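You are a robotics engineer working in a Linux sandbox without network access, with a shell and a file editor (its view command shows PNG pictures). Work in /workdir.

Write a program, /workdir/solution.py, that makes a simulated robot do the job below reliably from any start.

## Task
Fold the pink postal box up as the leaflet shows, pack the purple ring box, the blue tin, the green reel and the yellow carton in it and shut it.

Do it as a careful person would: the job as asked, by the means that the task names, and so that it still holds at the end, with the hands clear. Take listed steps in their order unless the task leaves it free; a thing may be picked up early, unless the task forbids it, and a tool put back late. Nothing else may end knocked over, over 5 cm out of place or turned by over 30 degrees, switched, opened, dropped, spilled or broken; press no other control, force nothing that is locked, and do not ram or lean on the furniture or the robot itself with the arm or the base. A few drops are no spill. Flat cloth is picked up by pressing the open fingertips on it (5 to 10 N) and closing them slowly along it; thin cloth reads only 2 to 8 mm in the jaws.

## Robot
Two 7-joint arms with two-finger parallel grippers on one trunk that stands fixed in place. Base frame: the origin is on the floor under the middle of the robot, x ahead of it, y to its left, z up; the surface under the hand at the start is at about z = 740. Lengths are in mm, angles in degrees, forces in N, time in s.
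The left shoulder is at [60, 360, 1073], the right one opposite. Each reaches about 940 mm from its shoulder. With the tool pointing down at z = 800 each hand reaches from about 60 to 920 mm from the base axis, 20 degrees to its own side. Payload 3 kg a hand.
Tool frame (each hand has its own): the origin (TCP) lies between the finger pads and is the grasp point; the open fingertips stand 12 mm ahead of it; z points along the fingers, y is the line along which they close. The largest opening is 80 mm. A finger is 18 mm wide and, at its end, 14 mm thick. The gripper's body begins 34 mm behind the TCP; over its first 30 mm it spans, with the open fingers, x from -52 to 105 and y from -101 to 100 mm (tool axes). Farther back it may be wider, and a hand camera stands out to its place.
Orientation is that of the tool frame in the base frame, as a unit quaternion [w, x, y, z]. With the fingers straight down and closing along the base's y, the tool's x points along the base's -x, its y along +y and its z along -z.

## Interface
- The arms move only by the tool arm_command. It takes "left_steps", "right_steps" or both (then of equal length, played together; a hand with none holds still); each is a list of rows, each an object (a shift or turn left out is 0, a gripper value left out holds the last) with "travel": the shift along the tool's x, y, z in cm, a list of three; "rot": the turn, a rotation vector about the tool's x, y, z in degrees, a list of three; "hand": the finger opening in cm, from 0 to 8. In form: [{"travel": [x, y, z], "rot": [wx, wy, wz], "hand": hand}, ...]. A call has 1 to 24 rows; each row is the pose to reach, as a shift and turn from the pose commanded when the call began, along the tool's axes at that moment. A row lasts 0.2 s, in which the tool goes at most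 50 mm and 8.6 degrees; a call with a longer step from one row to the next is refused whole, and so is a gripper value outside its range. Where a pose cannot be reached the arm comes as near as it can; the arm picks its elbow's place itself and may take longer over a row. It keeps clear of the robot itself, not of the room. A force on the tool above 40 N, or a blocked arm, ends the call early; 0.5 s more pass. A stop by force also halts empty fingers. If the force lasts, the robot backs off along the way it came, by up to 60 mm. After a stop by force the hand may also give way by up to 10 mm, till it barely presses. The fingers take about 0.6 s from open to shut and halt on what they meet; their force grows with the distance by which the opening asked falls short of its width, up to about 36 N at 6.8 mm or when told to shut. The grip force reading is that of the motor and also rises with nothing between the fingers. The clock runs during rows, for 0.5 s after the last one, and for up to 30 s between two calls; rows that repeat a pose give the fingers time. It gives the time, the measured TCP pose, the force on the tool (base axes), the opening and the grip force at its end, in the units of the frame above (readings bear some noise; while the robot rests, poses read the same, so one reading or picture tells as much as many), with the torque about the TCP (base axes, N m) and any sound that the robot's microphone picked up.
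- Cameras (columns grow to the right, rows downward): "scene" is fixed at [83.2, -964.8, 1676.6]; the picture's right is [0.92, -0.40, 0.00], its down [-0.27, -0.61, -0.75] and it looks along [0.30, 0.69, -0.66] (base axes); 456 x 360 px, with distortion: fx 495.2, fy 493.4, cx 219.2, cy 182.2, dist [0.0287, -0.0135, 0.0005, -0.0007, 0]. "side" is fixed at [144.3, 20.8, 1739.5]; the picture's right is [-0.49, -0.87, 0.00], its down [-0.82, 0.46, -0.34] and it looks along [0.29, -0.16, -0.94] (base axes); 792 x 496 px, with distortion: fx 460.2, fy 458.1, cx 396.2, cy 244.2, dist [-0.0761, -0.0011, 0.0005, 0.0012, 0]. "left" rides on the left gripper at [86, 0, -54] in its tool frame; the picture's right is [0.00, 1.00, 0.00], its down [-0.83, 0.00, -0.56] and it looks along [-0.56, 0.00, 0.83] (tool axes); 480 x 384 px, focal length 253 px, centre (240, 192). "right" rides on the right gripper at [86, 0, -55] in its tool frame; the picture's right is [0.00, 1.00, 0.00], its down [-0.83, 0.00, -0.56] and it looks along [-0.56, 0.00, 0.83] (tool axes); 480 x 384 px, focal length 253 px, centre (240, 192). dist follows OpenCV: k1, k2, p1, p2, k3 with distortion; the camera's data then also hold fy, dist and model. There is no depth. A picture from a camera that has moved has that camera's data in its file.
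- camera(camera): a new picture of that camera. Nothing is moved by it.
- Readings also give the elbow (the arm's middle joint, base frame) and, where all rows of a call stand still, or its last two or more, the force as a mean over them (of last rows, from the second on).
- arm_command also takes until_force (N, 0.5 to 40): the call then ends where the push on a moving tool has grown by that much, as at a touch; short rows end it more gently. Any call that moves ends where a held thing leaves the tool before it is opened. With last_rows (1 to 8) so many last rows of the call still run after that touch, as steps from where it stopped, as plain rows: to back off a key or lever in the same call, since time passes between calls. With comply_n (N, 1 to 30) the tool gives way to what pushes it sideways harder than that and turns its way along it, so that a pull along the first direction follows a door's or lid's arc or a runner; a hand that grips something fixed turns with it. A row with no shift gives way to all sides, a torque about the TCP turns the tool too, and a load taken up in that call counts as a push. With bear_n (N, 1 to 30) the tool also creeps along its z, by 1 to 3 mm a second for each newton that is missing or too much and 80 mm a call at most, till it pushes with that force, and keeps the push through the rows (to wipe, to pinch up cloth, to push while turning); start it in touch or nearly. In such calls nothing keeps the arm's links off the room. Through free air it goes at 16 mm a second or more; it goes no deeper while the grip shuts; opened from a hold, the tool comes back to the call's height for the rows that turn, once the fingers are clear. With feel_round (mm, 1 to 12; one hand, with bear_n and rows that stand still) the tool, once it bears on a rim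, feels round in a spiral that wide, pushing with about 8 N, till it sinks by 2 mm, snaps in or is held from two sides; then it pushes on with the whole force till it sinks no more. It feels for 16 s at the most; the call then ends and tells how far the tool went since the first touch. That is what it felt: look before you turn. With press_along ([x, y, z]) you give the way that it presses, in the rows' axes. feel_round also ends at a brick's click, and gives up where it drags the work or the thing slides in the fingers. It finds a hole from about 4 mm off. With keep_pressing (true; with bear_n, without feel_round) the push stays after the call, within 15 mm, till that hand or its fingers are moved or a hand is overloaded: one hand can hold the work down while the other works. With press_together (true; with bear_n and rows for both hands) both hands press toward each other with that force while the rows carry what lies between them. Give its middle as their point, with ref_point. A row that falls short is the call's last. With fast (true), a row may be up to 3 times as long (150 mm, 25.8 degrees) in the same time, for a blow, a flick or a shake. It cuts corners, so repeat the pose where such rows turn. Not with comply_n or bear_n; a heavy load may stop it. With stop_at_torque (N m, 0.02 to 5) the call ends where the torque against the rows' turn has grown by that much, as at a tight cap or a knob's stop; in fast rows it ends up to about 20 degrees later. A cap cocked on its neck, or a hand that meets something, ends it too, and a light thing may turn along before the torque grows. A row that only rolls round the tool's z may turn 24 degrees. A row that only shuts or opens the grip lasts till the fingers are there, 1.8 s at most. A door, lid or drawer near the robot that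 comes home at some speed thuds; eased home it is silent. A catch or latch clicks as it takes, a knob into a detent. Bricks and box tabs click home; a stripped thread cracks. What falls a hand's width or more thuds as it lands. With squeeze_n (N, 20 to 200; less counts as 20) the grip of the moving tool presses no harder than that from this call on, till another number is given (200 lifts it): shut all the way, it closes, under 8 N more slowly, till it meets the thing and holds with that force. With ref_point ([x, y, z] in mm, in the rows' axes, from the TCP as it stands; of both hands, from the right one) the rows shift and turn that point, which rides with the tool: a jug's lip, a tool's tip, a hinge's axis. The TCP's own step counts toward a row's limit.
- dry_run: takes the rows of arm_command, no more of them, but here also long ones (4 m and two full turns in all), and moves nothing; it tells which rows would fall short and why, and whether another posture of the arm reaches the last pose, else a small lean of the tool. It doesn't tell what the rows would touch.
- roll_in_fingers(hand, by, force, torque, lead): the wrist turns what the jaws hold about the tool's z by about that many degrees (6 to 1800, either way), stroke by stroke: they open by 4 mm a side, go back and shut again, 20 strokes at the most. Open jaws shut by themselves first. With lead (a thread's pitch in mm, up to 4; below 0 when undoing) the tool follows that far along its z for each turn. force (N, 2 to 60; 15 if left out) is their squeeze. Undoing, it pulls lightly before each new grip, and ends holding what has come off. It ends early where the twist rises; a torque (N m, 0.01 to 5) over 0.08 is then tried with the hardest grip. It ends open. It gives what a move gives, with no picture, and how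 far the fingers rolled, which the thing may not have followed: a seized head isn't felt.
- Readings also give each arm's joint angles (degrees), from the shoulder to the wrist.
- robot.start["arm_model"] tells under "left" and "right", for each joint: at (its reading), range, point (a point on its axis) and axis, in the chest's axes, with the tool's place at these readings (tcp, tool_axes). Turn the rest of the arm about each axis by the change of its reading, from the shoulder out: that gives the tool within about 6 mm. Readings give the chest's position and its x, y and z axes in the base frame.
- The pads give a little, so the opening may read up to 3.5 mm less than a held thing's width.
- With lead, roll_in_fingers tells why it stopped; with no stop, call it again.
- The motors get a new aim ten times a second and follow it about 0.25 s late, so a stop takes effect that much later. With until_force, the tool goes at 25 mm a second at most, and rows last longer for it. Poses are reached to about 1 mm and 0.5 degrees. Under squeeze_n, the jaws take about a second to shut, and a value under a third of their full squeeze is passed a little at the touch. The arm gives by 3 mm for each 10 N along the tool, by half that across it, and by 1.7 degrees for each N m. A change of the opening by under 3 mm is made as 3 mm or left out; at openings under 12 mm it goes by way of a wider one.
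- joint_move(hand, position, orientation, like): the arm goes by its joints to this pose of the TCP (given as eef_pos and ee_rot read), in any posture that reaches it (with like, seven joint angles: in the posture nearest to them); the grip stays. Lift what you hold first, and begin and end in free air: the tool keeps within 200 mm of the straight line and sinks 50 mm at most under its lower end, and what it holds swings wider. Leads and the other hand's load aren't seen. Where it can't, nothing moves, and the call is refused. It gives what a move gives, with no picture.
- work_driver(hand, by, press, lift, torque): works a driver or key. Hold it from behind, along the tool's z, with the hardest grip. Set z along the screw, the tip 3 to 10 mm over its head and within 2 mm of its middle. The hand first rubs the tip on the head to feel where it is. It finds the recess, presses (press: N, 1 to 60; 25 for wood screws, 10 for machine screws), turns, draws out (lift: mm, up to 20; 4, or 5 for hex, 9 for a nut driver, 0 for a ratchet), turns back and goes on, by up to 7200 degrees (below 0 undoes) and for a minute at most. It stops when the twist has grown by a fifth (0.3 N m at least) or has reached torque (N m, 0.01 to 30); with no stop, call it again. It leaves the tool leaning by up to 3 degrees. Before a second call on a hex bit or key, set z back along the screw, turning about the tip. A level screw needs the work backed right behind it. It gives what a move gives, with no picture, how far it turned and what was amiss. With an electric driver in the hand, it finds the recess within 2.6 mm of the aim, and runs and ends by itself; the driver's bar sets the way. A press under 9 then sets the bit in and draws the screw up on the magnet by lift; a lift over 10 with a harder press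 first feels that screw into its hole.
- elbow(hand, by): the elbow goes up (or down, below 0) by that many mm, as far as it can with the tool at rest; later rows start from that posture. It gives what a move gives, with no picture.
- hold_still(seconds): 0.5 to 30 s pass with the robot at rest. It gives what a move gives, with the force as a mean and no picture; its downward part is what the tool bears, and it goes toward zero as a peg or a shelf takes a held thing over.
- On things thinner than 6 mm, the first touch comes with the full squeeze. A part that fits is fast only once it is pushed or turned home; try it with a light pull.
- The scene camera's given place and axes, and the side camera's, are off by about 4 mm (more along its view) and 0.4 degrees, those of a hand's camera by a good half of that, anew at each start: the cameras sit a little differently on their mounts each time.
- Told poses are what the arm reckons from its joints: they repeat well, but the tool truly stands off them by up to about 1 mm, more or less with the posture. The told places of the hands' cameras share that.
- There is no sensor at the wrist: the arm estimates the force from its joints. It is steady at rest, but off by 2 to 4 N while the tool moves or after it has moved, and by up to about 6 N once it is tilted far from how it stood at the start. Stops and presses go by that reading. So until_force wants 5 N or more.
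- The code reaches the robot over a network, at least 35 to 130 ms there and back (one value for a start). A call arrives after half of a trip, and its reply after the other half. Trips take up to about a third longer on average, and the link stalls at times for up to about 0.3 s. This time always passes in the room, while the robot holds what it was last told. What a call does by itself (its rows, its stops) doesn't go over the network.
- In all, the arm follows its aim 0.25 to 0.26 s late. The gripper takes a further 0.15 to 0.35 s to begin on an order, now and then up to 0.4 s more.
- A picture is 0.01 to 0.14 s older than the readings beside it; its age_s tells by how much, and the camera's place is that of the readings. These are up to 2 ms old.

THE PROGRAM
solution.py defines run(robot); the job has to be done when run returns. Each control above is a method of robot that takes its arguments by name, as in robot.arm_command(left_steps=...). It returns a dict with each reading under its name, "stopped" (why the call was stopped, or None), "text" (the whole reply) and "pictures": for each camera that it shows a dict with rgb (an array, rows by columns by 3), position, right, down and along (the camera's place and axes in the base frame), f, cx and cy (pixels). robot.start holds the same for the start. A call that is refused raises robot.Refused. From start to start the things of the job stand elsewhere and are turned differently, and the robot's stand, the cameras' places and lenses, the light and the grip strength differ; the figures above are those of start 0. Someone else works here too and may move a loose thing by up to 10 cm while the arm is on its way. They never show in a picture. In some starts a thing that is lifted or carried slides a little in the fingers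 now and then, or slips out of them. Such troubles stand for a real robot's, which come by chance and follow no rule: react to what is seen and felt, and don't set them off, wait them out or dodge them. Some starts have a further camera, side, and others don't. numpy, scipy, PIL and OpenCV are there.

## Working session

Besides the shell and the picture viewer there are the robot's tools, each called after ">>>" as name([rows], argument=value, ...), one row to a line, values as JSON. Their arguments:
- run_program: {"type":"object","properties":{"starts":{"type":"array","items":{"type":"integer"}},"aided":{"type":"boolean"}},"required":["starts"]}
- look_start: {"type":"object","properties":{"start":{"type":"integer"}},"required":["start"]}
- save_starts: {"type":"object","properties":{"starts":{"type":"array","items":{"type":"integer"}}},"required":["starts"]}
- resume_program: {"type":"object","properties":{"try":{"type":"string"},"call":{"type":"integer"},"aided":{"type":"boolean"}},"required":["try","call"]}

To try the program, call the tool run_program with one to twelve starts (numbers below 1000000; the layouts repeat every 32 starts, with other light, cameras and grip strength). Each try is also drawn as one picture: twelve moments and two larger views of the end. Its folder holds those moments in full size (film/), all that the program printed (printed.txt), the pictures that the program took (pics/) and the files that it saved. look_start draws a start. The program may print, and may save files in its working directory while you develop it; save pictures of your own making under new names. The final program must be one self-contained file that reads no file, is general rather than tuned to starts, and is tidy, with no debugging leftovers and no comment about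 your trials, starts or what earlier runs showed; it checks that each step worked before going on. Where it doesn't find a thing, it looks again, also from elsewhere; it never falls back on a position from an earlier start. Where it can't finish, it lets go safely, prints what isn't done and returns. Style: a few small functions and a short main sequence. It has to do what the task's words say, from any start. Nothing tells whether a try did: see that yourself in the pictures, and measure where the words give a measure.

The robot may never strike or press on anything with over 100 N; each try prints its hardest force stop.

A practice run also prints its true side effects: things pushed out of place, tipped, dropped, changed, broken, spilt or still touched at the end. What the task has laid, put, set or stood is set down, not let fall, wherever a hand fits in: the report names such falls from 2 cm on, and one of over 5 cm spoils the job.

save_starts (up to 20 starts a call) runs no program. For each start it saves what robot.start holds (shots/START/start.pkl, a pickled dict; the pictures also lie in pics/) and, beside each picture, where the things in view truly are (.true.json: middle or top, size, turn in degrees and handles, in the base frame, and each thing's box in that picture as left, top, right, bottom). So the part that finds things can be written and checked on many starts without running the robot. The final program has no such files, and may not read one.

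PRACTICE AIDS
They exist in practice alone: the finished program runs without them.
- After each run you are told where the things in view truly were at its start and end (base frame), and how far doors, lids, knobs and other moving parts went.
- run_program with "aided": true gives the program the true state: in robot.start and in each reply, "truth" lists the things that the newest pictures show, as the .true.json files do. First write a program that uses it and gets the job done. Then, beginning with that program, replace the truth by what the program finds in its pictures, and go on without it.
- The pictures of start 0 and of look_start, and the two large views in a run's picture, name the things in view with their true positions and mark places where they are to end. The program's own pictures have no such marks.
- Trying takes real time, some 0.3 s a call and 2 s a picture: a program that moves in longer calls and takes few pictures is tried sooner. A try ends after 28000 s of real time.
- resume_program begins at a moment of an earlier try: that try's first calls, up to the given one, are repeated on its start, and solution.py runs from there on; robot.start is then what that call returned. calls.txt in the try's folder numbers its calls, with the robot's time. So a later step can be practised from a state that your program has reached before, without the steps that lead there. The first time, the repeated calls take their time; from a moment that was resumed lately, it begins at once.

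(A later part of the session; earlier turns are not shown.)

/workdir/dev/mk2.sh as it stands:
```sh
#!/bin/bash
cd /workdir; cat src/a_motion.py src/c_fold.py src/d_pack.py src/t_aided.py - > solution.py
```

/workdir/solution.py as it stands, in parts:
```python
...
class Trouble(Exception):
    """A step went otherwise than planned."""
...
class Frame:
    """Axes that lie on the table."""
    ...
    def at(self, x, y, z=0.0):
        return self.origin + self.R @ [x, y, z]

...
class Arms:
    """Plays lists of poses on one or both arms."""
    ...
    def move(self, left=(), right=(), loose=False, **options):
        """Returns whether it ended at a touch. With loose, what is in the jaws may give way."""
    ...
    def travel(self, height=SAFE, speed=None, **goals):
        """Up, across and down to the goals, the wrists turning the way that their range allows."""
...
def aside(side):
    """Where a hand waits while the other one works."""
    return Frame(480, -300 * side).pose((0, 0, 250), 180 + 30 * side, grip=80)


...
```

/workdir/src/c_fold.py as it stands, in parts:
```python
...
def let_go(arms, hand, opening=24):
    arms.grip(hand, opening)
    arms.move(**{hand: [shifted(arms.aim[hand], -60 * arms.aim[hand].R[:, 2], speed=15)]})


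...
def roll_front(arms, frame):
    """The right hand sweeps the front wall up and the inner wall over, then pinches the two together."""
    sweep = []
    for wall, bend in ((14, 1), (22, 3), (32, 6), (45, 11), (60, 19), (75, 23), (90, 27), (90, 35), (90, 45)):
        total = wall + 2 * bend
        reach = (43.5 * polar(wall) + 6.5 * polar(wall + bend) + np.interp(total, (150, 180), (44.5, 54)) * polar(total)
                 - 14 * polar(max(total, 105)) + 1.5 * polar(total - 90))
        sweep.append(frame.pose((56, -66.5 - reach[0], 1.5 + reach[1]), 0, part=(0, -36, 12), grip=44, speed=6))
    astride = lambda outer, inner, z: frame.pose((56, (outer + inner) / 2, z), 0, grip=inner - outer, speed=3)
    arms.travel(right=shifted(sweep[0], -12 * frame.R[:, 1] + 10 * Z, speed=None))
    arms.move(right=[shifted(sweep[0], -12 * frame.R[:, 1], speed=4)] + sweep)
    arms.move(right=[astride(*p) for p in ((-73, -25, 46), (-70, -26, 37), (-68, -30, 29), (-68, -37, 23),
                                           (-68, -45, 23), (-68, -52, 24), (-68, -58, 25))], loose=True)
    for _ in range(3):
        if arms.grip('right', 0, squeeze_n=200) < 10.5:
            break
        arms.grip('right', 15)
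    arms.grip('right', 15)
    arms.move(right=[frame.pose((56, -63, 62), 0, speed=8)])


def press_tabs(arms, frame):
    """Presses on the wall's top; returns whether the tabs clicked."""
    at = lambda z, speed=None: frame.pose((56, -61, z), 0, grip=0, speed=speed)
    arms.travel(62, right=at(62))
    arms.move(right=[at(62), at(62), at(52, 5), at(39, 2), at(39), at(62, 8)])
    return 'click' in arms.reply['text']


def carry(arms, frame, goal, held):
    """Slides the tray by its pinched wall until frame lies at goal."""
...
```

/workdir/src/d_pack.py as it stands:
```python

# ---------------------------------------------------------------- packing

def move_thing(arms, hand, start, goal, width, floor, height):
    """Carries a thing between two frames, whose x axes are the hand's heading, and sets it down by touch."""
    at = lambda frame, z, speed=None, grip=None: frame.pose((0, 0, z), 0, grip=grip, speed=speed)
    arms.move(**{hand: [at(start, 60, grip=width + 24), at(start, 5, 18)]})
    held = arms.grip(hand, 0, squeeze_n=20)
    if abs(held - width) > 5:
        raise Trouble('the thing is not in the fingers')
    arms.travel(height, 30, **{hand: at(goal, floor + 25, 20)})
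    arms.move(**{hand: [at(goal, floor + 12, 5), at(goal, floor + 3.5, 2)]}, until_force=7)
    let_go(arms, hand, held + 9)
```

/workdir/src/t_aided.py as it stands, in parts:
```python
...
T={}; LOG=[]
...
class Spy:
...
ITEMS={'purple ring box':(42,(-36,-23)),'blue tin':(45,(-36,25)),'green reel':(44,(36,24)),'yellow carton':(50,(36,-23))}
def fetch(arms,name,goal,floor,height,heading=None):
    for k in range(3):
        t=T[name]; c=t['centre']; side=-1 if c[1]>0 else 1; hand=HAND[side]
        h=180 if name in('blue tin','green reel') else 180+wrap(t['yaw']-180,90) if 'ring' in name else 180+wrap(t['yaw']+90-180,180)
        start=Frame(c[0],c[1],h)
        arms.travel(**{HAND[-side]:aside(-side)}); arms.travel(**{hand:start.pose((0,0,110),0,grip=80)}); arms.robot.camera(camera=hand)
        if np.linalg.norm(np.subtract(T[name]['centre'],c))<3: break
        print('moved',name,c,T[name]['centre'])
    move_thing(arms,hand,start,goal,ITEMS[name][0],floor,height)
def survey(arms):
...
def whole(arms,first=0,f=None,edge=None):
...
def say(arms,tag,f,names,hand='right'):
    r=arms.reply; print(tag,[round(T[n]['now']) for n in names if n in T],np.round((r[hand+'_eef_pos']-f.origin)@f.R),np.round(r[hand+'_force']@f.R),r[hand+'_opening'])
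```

```bash
cd /workdir; python3 - <<'E'
import re
s=open('src/c_fold.py').read()
s=s.replace("""((-73, -25, 46), (-70, -26, 37), (-68, -30, 29), (-68, -37, 23),
                                           (-68, -45, 23), (-68, -52, 24), (-68, -58, 25))""","""((-73, -23, 46), (-70, -25, 34), (-68, -31, 22), (-68, -38, 15),
                                           (-68, -44, 11), (-68, -51, 11), (-68, -58, 11))""")
open('src/c_fold.py','w').write(s)
s=open('src/d_pack.py').read()
s=s.replace("""    arms.move(**{hand: [at(start, 60, grip=width + 24), at(start, 5, 18)]})
""","""    arms.move(**{hand: [at(start, 45, 25, width + 24)]})
    if arms.move(**{hand: [at(start, 5, 5)]}, until_force=8):
        raise Trouble('a finger landed on something')
""")
open('src/d_pack.py','w').write(s)
s=open('src/t_aided.py').read()
s=s.replace("""        if np.linalg.norm(np.subtract(T[name]['centre'],c))<3: break
        print('moved',name,c,T[name]['centre'])
    move_thing(arms,hand,start,goal,ITEMS[name][0],floor,height)""","""        if np.linalg.norm(np.subtract(T[name]['centre'],c))>3: print('moved',name,c,T[name]['centre']); continue
        try: return move_thing(arms,hand,start,goal,ITEMS[name][0],floor,height)
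        except Trouble as e: print(name,e,arms.reply[hand+'_eef_pos'],c,T[name]['centre']); let_go(arms,hand,70)""")
open('src/t_aided.py','w').write(s)
E
dev/mk2.sh <<'E'
def run(robot):
    arms=Arms(Spy(robot)); f=Frame(572.4,-23.4,-86.8); arms.robot.camera(camera='scene'); edge=400
    held=arms.aim['left']
    try:
        roll_front(arms,f); say(arms,'rolled',f,['front wall','wall top','inner wall']); print('tabs',press_tabs(arms,f))
        arms.travel(right=aside(1)); goal=Frame(500,-20,-90); carry(arms,f,goal,held); let_go(arms,'left')
        whole(arms,4,goal,400)
    except Trouble as e: print('TROUBLE',e)
E
```

```text
(no output)
```

>>> resume_program(try="046_start22", call=119, aided=true)

```text
start 22: the program ran to its end; ended at 662 s after 187 calls; force stops 0; side effects: none; picture: runs/048_start22/film.png
truly, at the start (base frame, mm): pink postal box middle [580.0, -26.0, 741.0], turned -88.0 degrees; purple ring box middle [626.0, 265.0, 755.0], turned -69.0 degrees; pink postal box inside top [581.0, -26.0, 743.0], turned -88.0 degrees; blue tin middle [763.0, 136.0, 751.0], turned -147.0 degrees; green reel middle [684.0, -227.0, 750.0], turned -128.0 degrees; yellow carton middle [505.0, -239.0, 751.0], turned 91.0 degrees; pink postal box right front ear middle [494.0, -147.0, 741.0], turned to -0.0 degrees (shut 90.0, open 0.0); pink postal box right side middle [584.0, -144.0, 741.0], turned to 0.0 degrees (shut 90.0, open 0.0); pink postal box left back ear middle [662.0, 96.0, 741.0], turned to 0.0 degrees (shut 90.0, open 0.0); pink postal box left side middle [575.0, 92.0, 741.0], turned to 0.0 degrees (shut 90.0, open 0.0); pink postal box left lid wing middle [749.0, 89.0, 741.0], turned to 0.0 degrees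 (shut 90.0, open 0.0); pink postal box right back ear middle [672.0, -140.0, 741.0], turned to 0.0 degrees (shut 90.0, open 0.0); pink postal box left front ear middle [485.0, 88.0, 741.0], turned to -0.0 degrees (shut 90.0, open 0.0); pink postal box front wall middle [491.0, -29.0, 741.0], turned to -0.0 degrees (shut 90.0, open 0.0); pink postal box wall top middle [467.0, -30.0, 741.0], turned to -0.0 degrees (shut 90.0, open 0.0); pink postal box inner wall middle [442.0, -31.0, 741.0], turned to 0.0 degrees (shut 90.0, open 0.0)
truly, at the end (base frame, mm): pink postal box middle [513.0, -69.0, 741.0], turned -1.0 degrees; purple ring box middle [479.0, -93.0, 758.0], turned -2.0 degrees; pink postal box inside top [513.0, -67.0, 743.0], turned -1.0 degrees; blue tin middle [481.0, -45.0, 754.0], turned -59.0 degrees; green reel middle [669.0, -350.0, 750.0], turned -128.0 degrees; yellow carton middle [470.0, -351.0, 751.0], turned 90.0 degrees; pink postal box lid flap middle [516.0, 165.0, 817.0], turned to 0.0 degrees (shut 90.0, open 0.0); pink postal box lid middle [515.0, 93.0, 785.0], turned to -2.5 degrees (shut 90.0, open 0.0); pink postal box left lid wing middle [407.0, 96.0, 786.0], turned to 0.5 degrees (shut 90.0, open 0.0); pink postal box right lid wing middle [623.0, 94.0, 786.0], turned to 0.1 degrees (shut 90.0, open 0.0); pink postal box left back ear middle [437.0, -5.0, 767.0], turned to 89.1 degrees (shut 90.0, open 0.0); pink postal box back wall middle [514.0, 17.0, 751.0], turned to 26.1 degrees (shut 90.0, open 0.0); pink postal box right back ear middle [590.0, -6.0, 767.0], turned to 89.0 degrees (shut 90.0, open 0.0); pink postal box inner wall middle [512.0, -148.0, 789.0], turned to 57.6 degrees (shut 90.0, open 0.0); pink postal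 box left side middle [413.0, -68.0, 763.0], turned to 79.6 degrees (shut 90.0, open 0.0); pink postal box wall top middle [512.0, -166.0, 775.0], turned to 48.4 degrees (shut 90.0, open 0.0)
truly, parts that move: pink postal box right front ear turns from 90 (shut) to 0 (open) degrees: -0 at the start, -0 to 99.9 on the way, 90.2 at the end; pink postal box right side turns from 90 (shut) to 0 (open) degrees: 0 at the start, 0 to 89.1 on the way, 79.1 at the end; pink postal box left back ear turns from 90 (shut) to 0 (open) degrees: 0 at the start, 0 to 89.2 on the way, 89.1 at the end; pink postal box left side turns from 90 (shut) to 0 (open) degrees: 0 at the start, 0 to 90.1 on the way, 79.6 at the end; pink postal box left lid wing turns from 90 (shut) to 0 (open) degrees: 0 at the start, 0 to 1.4 on the way, 0.5 at the end; pink postal box right back ear turns from 90 (shut) to 0 (open) degrees: 0 at the start, 0 to 89.9 on the way, 89 at the end; pink postal box left front ear turns from 90 (shut) to 0 (open) degrees: -0 at the start, -0 to 113.2 on the way, 88.2 at the end; pink postal box front wall turns from 90 (shut) to 0 (open) degrees: -0 at the start, -0 to 91.6 on the way, 44.4 at the end
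rolled [51, 48, 58] [ 56. -62.  73.] [ 0. -2. -1.] 16.0
tabs False
#17 ready t304 [500.  -20.2] -90.0 0 fw46 iw58 lbe89 lfe88 ls80 rbe90 rfe91 rs80 wt48
#29 back t329 [503.9 -20.5] -90.3 37 bw37 fw42
 #30 left hand out of reach, approached as far as the arm can: row 9 (row 9: the arm would meet the other arm; short by 5.0 mm and 1.0 degrees)
#37 lift flap t347 [503.8 -20.7] -90.2 37 
#46 flap t367 [503.8 -20.5] -90.4 37 
#54 lift wing t388 [501.6 -22.9] -91.2 37 
#62 lift wing t409 [501.2 -22.7] -91.4 37 
#72 wings t429 [479.9 -36.6] -104.4 0 bw32
#82 stood t450 [480.6 -37.4] -104.2 0 
 #91 stopped in row 8 (left hand): the force on the tool changed by as much as was asked; the commanded pose now lies on the row's line, as far along as the tool got
#96 purple ring box t477 [480.6 -37.4] -104.2 0 
#110 blue tin t505 [480.6 -37.4] -104.2 0 
green reel the thing is not in the fingers [670.4, -348.2, 849.5] [669.0, -350.0, 750.0] [669.0, -350.0, 750.0]
green reel the thing is not in the fingers [669.9, -348.7, 850.5] [669.0, -350.0, 750.0] [669.0, -350.0, 750.0]
green reel the thing is not in the fingers [669.9, -348.5, 849.9] [669.0, -350.0, 750.0] [669.0, -350.0, 750.0]
#137 green reel t556 [480.6 -37.4] -104.2 0 
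yellow carton the thing is not in the fingers [471.0, -350.1, 851.2] [470.0, -351.0, 751.0] [470.0, -351.0, 751.0]
yellow carton the thing is not in the fingers [470.9, -350.3, 850.7] [470.0, -351.0, 751.0] [470.0, -351.0, 751.0]
yellow carton the thing is not in the fingers [471.2, -349.9, 851.0] [470.0, -351.0, 751.0] [470.0, -351.0, 751.0]
#164 yellow carton t608 [480.6 -37.4] -104.2 0 
#174 turned t630 [515.2 -19.7] 0.2 0 
#187 shut t661 [512.9 -68.9] -0.6 0 bw26
[('prb', array([-34., -25.,  18.])), ('bt', array([-32.,  23.,  14.])), ('gr', array([ 159., -279.,   10.])), ('yc', array([ -40., -283.,   11.]))]
```

```bash
cd /workdir; ls; cat src/a_motion.py
```

```text
dev
pics
runs
shots
solution.py
src
start0
summ.py
"""Folds the pink postal box as its leaflet shows, packs the four things in it and shuts it.

Box axes: origin on the table under the middle of the base, x to the box's right, y toward the lid, z up.
Lengths are in mm, angles in degrees.
"""
import re
from collections import namedtuple

import cv2
import numpy as np
from scipy.spatial.transform import Rotation

TABLE = 740.0
SAFE = 185.0                                  # fingertip height that clears the open lid
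HAND = {-1: 'left', 1: 'right'}               # the hand on each x side of a box that faces the robot
TIP = (0, 0, 12)                              # tool points: the middle of the fingertips,
HEEL = (-9, 0, 12)                            # and their edge on the side away from the camera
X, Y, Z = np.eye(3)
Way = namedtuple('Way', 'p R grip speed', defaults=(None, None))


class Trouble(Exception):
    """A step went otherwise than planned."""


# ---------------------------------------------------------------- poses and moves

def turn(axis, degrees):
    return Rotation.from_rotvec(np.radians(degrees) * np.asarray(axis, float)).as_matrix()


def wrap(degrees, period=360.0):
    return (degrees + period / 2) % period - period / 2


def polar(degrees):
    return np.array([np.cos(np.radians(degrees)), np.sin(np.radians(degrees))])


def attitude(heading, lean=0, roll=0):
    """Fingers down, camera toward heading, the hand leaning toward its camera."""
    return turn(Z, heading - 180) @ np.diag([-1.0, 1.0, -1.0]) @ turn(Y, -lean) @ turn(X, roll)


class Frame:
    """Axes that lie on the table."""

    def __init__(self, x, y, yaw=0.0):
        self.origin, self.yaw, self.R = np.array([x, y, TABLE]), yaw, turn(Z, yaw)

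    def at(self, x, y, z=0.0):
        return self.origin + self.R @ [x, y, z]

    def sub(self, x, y, yaw=0.0):
        return Frame(*self.at(x, y)[:2], self.yaw + yaw)

    def pose(self, point, heading, lean=0, roll=0, part=TIP, grip=None, speed=None):
        """The pose that puts a point of the tool at a point of this frame."""
        R = self.R @ attitude(heading, lean, roll)
        return Way(self.at(*point) - R @ part, R, grip, speed)

    def swung(self, way, y, degrees, **changes):
        """A pose turned about the line along x that lies on the table at y; above 0 the front rises."""
        hinge, R = self.at(0, y, 1.5), turn(-self.R[:, 0], degrees)
        return way._replace(p=hinge + R @ (way.p - hinge), R=R @ way.R, **changes)


def shifted(way, by, **changes):
    return way._replace(p=way.p + by, **changes)


class Arms:
    """Plays lists of poses on one or both arms."""

    def __init__(self, robot):
        self.robot, self.reply = robot, robot.start
        self.aim = {hand: self.measured(hand) for hand in HAND.values()}

    def measured(self, hand):
        w, x, y, z = self.reply[hand + '_ee_rot']
        return Way(np.array(self.reply[hand + '_eef_pos'], float), Rotation.from_quat([x, y, z, w]).as_matrix())

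    def opening(self, hand):
        return self.reply[hand + '_opening']

    def rows(self, ways):
        """Cuts the ways into rows that are short enough, the hands keeping in step."""
        rows, last = [], self.aim
        for goals in ways:
            spins = {h: Rotation.from_matrix(last[h].R.T @ w.R).as_rotvec() for h, w in goals.items()}
            count = max(max(np.linalg.norm(w.p - last[h].p) / (w.speed or 45), np.linalg.norm(spins[h]) / np.radians(8))
                        for h, w in goals.items())
            count = max(1, int(np.ceil(count - 1e-6)))
            rows += [{h: w._replace(p=last[h].p + (w.p - last[h].p) * k, R=last[h].R @ turn(spins[h], np.degrees(k)))
                      for h, w in goals.items()} for k in np.arange(1, count + 1) / count]
            last = goals
        return rows

    def step(self, hand, way):
        p, R = self.aim[hand][:2]
        step = {'travel': ((way.p - p) @ R / 10).tolist(),
                'rot': np.degrees(Rotation.from_matrix(R.T @ way.R).as_rotvec()).tolist()}
        return step if way.grip is None else {**step, 'hand': float(np.clip(way.grip, 0, 80)) / 10}

    def move(self, left=(), right=(), loose=False, **options):
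        """Returns whether it ended at a touch. With loose, what is in the jaws may give way."""
        lists = {h: w for h, w in (('left', left), ('right', right)) if len(w)}
        todo = [{h: w[min(i, len(w) - 1)] for h, w in lists.items()} for i in range(max(len(left), len(right)))]
        while todo:
            todo = self.rows(todo)
            rows, todo = todo[:24], todo[24:]
            steps = {h + '_steps': [self.step(h, row[h]) for row in rows] for h in lists}
            self.reply = self.robot.arm_command(**steps, **options)
            stop = self.reply['stopped']
            for h in lists:
                short = h + ' hand out of reach' in self.reply['text']
                self.aim[h] = self.measured(h) if stop or short else Way(*rows[-1][h][:2])
            if stop and loose and 'left the tool' in stop:
                todo = rows[min(int(re.search(r'row (\d+)', stop).group(1)), len(rows) - 1):] + todo
            elif stop and 'until_force' in options and 'left the tool' not in stop:
                return True
            elif stop:
                raise Trouble(stop)
        return False

    def grip(self, hand, opening, **options):
        self.move(**{hand: [self.aim[hand]._replace(grip=opening)] * 2}, loose=True, **options)
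        return self.opening(hand)

    def wait(self, seconds):
        self.reply = self.robot.hold_still(seconds=seconds)

    def travel(self, height=SAFE, speed=None, **goals):
        """Up, across and down to the goals, the wrists turning the way that their range allows."""
        ways = {}
        for hand, goal in goals.items():
            start, middle = self.aim[hand], 135 if hand == 'left' else 225
            up, over = (shifted(w, Z * max(0, TABLE + height + 12 - w.p[2]), speed=speed) for w in (start, goal))
            a, b = (wrap(np.degrees(np.arctan2(w.R[1, 1], w.R[0, 1])) + 90 - middle) for w in (start, goal))
            ways[hand] = [up, Way((up.p + over.p) / 2, attitude(middle + (a + b) / 2), goal.grip, speed), over, goal]
        self.move(**ways)


def aside(side):
    """Where a hand waits while the other one works."""
    return Frame(480, -300 * side).pose((0, 0, 250), 180 + 30 * side, grip=80)
```

```bash
cd /workdir; cat src/c_fold.py; cat src/d_pack.py
```

```text
# ---------------------------------------------------------------- folding

def outward(side):
    return 90 - 90 * side


def hold_down(frame, point, heading, lean, grip):
    """Hover pose and way down of open fingertips that hold flat card on the table with about 20 N."""
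    hover, *down = (frame.pose((*point, z), heading, lean, grip=grip, speed=v)
                    for z, v in ((90, None), (20, 20), (8, 6), (-4, 3)))
    return hover, down


def slide_blank(arms, frame, goal):
    """Presses on the middle of the flat blank, slides it to the goal and turns it there."""
    start, end, spin = frame.sub(0, 53), goal.sub(0, 53), wrap(goal.yaw - frame.yaw)
    side = -1 if start.origin[1] > 0 else 1
    hand, heading = HAND[side], 180 + 50 * side - spin / 2
    at = lambda f, z, turned=0, speed=None: Frame(*f.origin[:2]).pose((0, 0, z), heading + turned, grip=80, speed=speed)
    arms.travel(**{HAND[-side]: aside(-side)})
    arms.travel(**{hand: at(start, 20)})
    arms.move(**{hand: [at(start, 8, speed=6), at(start, -1, speed=3), at(start, -1), at(end, -1, speed=12)]
                 + [at(end, -1, a) for a in np.linspace(0, spin, 2 + int(abs(spin) / 5))]
                 + [at(end, -1, spin), at(end, 10, spin, 5)]})


def lift_edge(arms, hand, hinge, length, camera, holder):
    """Presses a finger's flank on the edge of the flat panel along hinge's x and lifts it by friction."""
    other = 'left' if hand == 'right' else 'right'
    at = lambda x, z, roll=0, speed=None: hinge.pose((x, 0, z), 90 * camera, 0, -camera * (3 + roll),
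                                                     (0, -14 * camera, 12), 0, speed)
    hover, down = holder
    arms.travel(**{hand: at(length + 6.5, 90), other: hover})
    arms.move(**{hand: [at(length + 6.5, z, speed=v) for z, v in ((20, 20), (5, 8), (-1, 3))], other: down})
    arc = [at((length - 6) * polar(a)[0], (length - 3) * polar(a)[1], np.clip(a - 12, 0, 15), 2) for a in range(5, 46, 5)]
    arms.move(**{hand: [at(length - 6, -1, speed=3)] + arc + [at(length + 10, 28, 15, 8), at(length + 10, 80)]})
    arms.move(**{other: [hover._replace(speed=20)]})


def lift_side(arms, frame, side):
    holder = hold_down(frame, (-40 * side, 0), outward(-side), 15, 80)
    lift_edge(arms, HAND[side], frame.sub(96.5 * side, 0, outward(side)), 43, -side, holder)


def sweep_point(angle, length, radius):
    """Where a fingertip's edge stands, from a hinge, to hold its panel at an angle."""
    c, s = polar(angle)
    if angle <= 90:
        return (length - 4) * c + 1.5 * s, 0, np.clip(length * s - 8, 1.5, radius)
    return radius * c + 1.5 * s, 0, max(1.5 + radius * s - 1.5 * c, 1.5)


def crease_pair(arms, hinges, length, radius, top, hold):
    """Folds two opposite panels inward together, so that the pushes cancel, and lets them spring back."""
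    def ways(angles, speed):
        return {hand: [hinge.pose(sweep_point(a, length, radius), 0, np.interp(a, (135, 150), (0, 10)), part=HEEL,
                                  speed=speed) for a in angles] for hand, hinge in hinges.items()}
    beside = lambda z, speed=None: {hand: hinge.pose((length + 10, 0, z), 0, part=HEEL, grip=0, speed=speed)
                                    for hand, hinge in hinges.items()}
    arms.travel(**beside(15))
    arms.move(**{hand: [way] for hand, way in beside(1.5, 4).items()})
    arms.move(**ways([15, 25, 35, 45, 60, 75, *np.linspace(90, top, 6)], 5))
    arms.wait(hold)
    arms.move(**ways(np.linspace(top, 55, 6), 10))
    arms.move(**{hand: [way] for hand, way in beside(60, 20).items()})


def crease_sides(arms, frame):
    crease_pair(arms, {HAND[s]: frame.sub(96.5 * s, 0, outward(s)) for s in HAND}, 43, 30, 134, 10)


FINGERS = np.array([(x, s * y, z) for x in (-9, 9) for s in (-1, 1) for y, z in ((14, 0), (23, -34))])


def ear_pose(frame, side, end, angle, clear=0, speed=None):
    """Shut fingers behind the foot of an ear (end -1 front, 1 back) that is folded by angle."""
    c, s = polar(82)
    up, out, along = np.array([side * c, 0, s]), np.array([side * s, 0, -c]), end * Y
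    c, s = polar(angle)
    ear, face = along * c - out * s, out * c + along * s
    lean, roll = np.interp(angle, (60, 110), (15, 0)), -side * end * np.interp(angle, (0, 30, 60, 110), (4, 12, 12, 0))
    flank = max(-FINGERS @ attitude(outward(side), lean, roll).T @ face)
    point = ((96.5 * side, 63.5 * end, 1.5) + ear * np.interp(angle, (90, 155), (36, 29)) + up * 10
             + face * (1.5 + flank + clear))
    return frame.pose(point, outward(side), lean, roll, grip=0, speed=speed)


def fold_ears(arms, frame, side, ends):
    """One hand holds the base down; the other folds the ears of a side well past square."""
    hand, other = HAND[side], HAND[-side]
    hover, down = hold_down(frame, (-62 * side, 0), outward(-side), 10, 50)
    start = lambda end: ear_pose(frame, side, end, 0, 10, 20)
    arms.travel(**{hand: shifted(start(ends[0]), 70 * Z), other: hover})
    arms.move(**{other: down})
    for end in ends:
        arms.move(**{hand: [shifted(start(end), 70 * Z, speed=None), start(end)]
                     + [ear_pose(frame, side, end, a, speed=9) for a in np.linspace(0, 157, 14)]})
        arms.wait(4)
        arms.move(**{hand: [ear_pose(frame, side, end, a, speed=14) for a in np.linspace(157, 80, 5)]
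                     + [shifted(ear_pose(frame, side, end, 80, 3, 30), 60 * Z)]})
    arms.move(**{other: [hover._replace(speed=20)]})


def square_sides(arms, frame):
    at = lambda s, x, z, speed=None: frame.pose((s * x, 0, z), outward(s), part=HEEL, grip=0, speed=speed)
    arms.travel(**{HAND[s]: at(s, 122, 25) for s in HAND})
    arms.move(**{HAND[s]: [at(s, 98, 25, 5), at(s, 98, 25), at(s, 122, 25, 10)] for s in HAND})


def pinch_side(arms, frame, y, lean, angle=90, tilt=0):
    """The left hand takes the left side wall; returns the pose in which it holds the wall upright."""
    held = frame.pose((-96.5, y, 20), 90, lean)
    out = -frame.R[:, 0] * 30 * polar(angle)[0]
    down = frame.swung(shifted(held, out), 66.5, tilt, grip=24, speed=15)
    arms.travel(left=shifted(down, -60 * down.R[:, 2], speed=None))
    arms.move(left=[down, frame.swung(held, 66.5, tilt, speed=5)])
    if not 1 < arms.grip('left', 0, squeeze_n=200) < 5:
        raise Trouble('the side wall is not in the fingers')
    return held


def let_go(arms, hand, opening=24):
    arms.grip(hand, opening)
    arms.move(**{hand: [shifted(arms.aim[hand], -60 * arms.aim[hand].R[:, 2], speed=15)]})


def tip_forward(arms, frame, held):
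    """Tips the tray onto its front, so that the table starts the front wall's crease."""
    arms.move(left=[frame.swung(held, -66.5, -a, speed=15) for a in (*range(0, 46, 5), 45, 45, 45, *range(40, -1, -5))])


def roll_front(arms, frame):
    """The right hand sweeps the front wall up and the inner wall over, then pinches the two together."""
    sweep = []
    for wall, bend in ((14, 1), (22, 3), (32, 6), (45, 11), (60, 19), (75, 23), (90, 27), (90, 35), (90, 45)):
        total = wall + 2 * bend
        reach = (43.5 * polar(wall) + 6.5 * polar(wall + bend) + np.interp(total, (150, 180), (44.5, 54)) * polar(total)
                 - 14 * polar(max(total, 105)) + 1.5 * polar(total - 90))
        sweep.append(frame.pose((56, -66.5 - reach[0], 1.5 + reach[1]), 0, part=(0, -36, 12), grip=44, speed=6))
    astride = lambda outer, inner, z: frame.pose((56, (outer + inner) / 2, z), 0, grip=inner - outer, speed=3)
    arms.travel(right=shifted(sweep[0], -12 * frame.R[:, 1] + 10 * Z, speed=None))
    arms.move(right=[shifted(sweep[0], -12 * frame.R[:, 1], speed=4)] + sweep)
    arms.move(right=[astride(*p) for p in ((-73, -23, 46), (-70, -25, 34), (-68, -31, 22), (-68, -38, 15),
                                           (-68, -44, 11), (-68, -51, 11), (-68, -58, 11))], loose=True)
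    for _ in range(3):
        if arms.grip('right', 0, squeeze_n=200) < 10.5:
            break
        arms.grip('right', 15)
    arms.grip('right', 15)
    arms.move(right=[frame.pose((56, -63, 62), 0, speed=8)])


def press_tabs(arms, frame):
    """Presses on the wall's top; returns whether the tabs clicked."""
    at = lambda z, speed=None: frame.pose((56, -61, z), 0, grip=0, speed=speed)
    arms.travel(62, right=at(62))
    arms.move(right=[at(62), at(62), at(52, 5), at(39, 2), at(39), at(62, 8)])
    return 'click' in arms.reply['text']


def carry(arms, frame, goal, held):
    """Slides the tray by its pinched wall until frame lies at goal."""
    spin, ways = wrap(goal.yaw - frame.yaw), []
    for k in np.linspace(0, 1, 2 + int(abs(spin) / 6)):
        R = turn(Z, spin * k)
        origin = frame.origin + (goal.origin - frame.origin) * k
        ways.append(Way(origin + R @ (held.p - frame.origin) + 0.5 * Z, R @ held.R, speed=12))
    arms.move(left=ways + [shifted(ways[-1], -0.5 * Z)])


def crease_back(arms, frame):
    """Tips the tray onto its back wall and leaves it propped up, the lid flat on the table."""
    arms.travel(right=aside(1))
    held = pinch_side(arms, frame, -20, -27)
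    arms.move(left=[frame.swung(held, 66.5, a, speed=15) for a in range(0, 89, 8)])
    arms.wait(1)
    arms.move(left=[frame.swung(held, 66.5, a, speed=15) for a in (80, 72, 64, 56, 48, 44)])
    let_go(arms, 'left')


def lid_holder(frame):
    return hold_down(frame, (-58, 160), 180, 6, 20)


def lift_flap(arms, frame):
    lift_edge(arms, 'right', frame.sub(55, 233, 90), 35, -1, lid_holder(frame))


def crease_flap(arms, frame, top):
    """The flap is creased short of square: its spring against the inner wall keeps the lid shut."""
    hinge, (hover, down) = frame.sub(55, 233, 90), lid_holder(frame)
    at = lambda point, speed=None: hinge.pose(point, 270, part=(0, -25, 12), grip=50, speed=speed)
    sweep = lambda angles, speed: [at(np.maximum(sweep_point(a, 35, 22), (-99, 0, 4)), speed) for a in angles]
    arms.travel(left=hover, right=at((45, 0, 70)))
    arms.move(left=down, right=[at((45, 0, z), v) for z, v in ((15, 20), (8, 6), (4, 3))])
    arms.move(right=sweep([15, 25, 35, 45, 60, 75, *np.linspace(90, top, 4)], 6))
    arms.wait(2)
    arms.move(right=sweep(np.linspace(top, 50, 5), 10) + [at((35, 0, 80), 20)])
    arms.move(left=[hover._replace(speed=20)])


def lift_wing(arms, frame, side):
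    holder = hold_down(frame, (-40 * side, 183), outward(-side), 5, 40)
    lift_edge(arms, HAND[side], frame.sub(92 * side, 183, outward(side)), 36, side, holder)


def crease_wings(arms, frame, top):
    crease_pair(arms, {HAND[s]: frame.sub(92 * s, 183, outward(s)) for s in HAND}, 36, 24, top, 2)


def stand_tray(arms, frame, tilt):
    """Rocks the propped-up tray back onto its base."""
    arms.travel(right=aside(1))
    held = pinch_side(arms, frame, 0, -20, tilt=tilt)
    arms.move(left=[frame.swung(held, 66.5, a, speed=10) for a in np.linspace(tilt, 0, 7)])
    let_go(arms, 'left')


# ---------------------------------------------------------------- shutting

def lid_point(angle, radius=66):
    """A point on the outside of the lid, which is swung by angle from lying flat behind the box."""
    c, s = polar(angle)
    if angle <= 90:
        return 0, 66.5 + 164 * c + 1.5 * s, 166 * s - 22
    return 0, 66 + radius * c + 1.5 * s, 45 + radius * s - 1.5 * c


def shut_lid(arms, frame, angle):
    """The left hand swings the lid over; the right one keeps the box from sliding, then tucks the flap in."""
    push = lambda point, lean=15, speed=5: frame.pose(point, 90, lean, part=HEEL, grip=0, speed=speed)
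    front = lambda y, z, speed=5: frame.pose((0, y, z), 270, 38, part=HEEL, grip=40, speed=speed)
    swing = [push(lid_point(a, np.interp(a, (105, 135), (85, 66))), np.interp(a, (50, 90), (20, 15)), 10)
             for a in (angle, *(a for a in (45, 55, 65, 75, 90, 105, 120, 135, 145, 152, 157) if a > angle))]
    arms.travel(left=shifted(swing[0], 25 * frame.R[:, 1], speed=25), right=front(-85, 60, None))
    arms.move(right=[front(-80, 38, 10), front(-68.5, 38, 3)])
    arms.move(left=swing)
    arms.move(right=[front(-86, 42, 8), front(-86, 76, 12), front(-68, 76), front(-50, 74, 3)])
    arms.move(left=[push(lid_point(166), speed=2)], right=[front(-53, 60, 3)])
    arms.move(right=[front(-90, 62, 8), front(-170, 90, 25)])
    arms.move(left=[push(lid_point(a), 12, 3) for a in (173, 180, 185)])
    arms.wait(1)
    arms.move(left=[push(lid_point(178), 12, 2), shifted(push(lid_point(178), 12, 15), 60 * Z)])


# ---------------------------------------------------------------- packing

def move_thing(arms, hand, start, goal, width, floor, height):
    """Carries a thing between two frames, whose x axes are the hand's heading, and sets it down by touch."""
    at = lambda frame, z, speed=None, grip=None: frame.pose((0, 0, z), 0, grip=grip, speed=speed)
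    arms.move(**{hand: [at(start, 45, 25, width + 24)]})
    if arms.move(**{hand: [at(start, 5, 5)]}, until_force=8):
        raise Trouble('a finger landed on something')
    held = arms.grip(hand, 0, squeeze_n=20)
    if abs(held - width) > 5:
        raise Trouble('the thing is not in the fingers')
    arms.travel(height, 30, **{hand: at(goal, floor + 25, 20)})
    arms.move(**{hand: [at(goal, floor + 12, 5), at(goal, floor + 3.5, 2)]}, until_force=7)
    let_go(arms, hand, held + 9)
```

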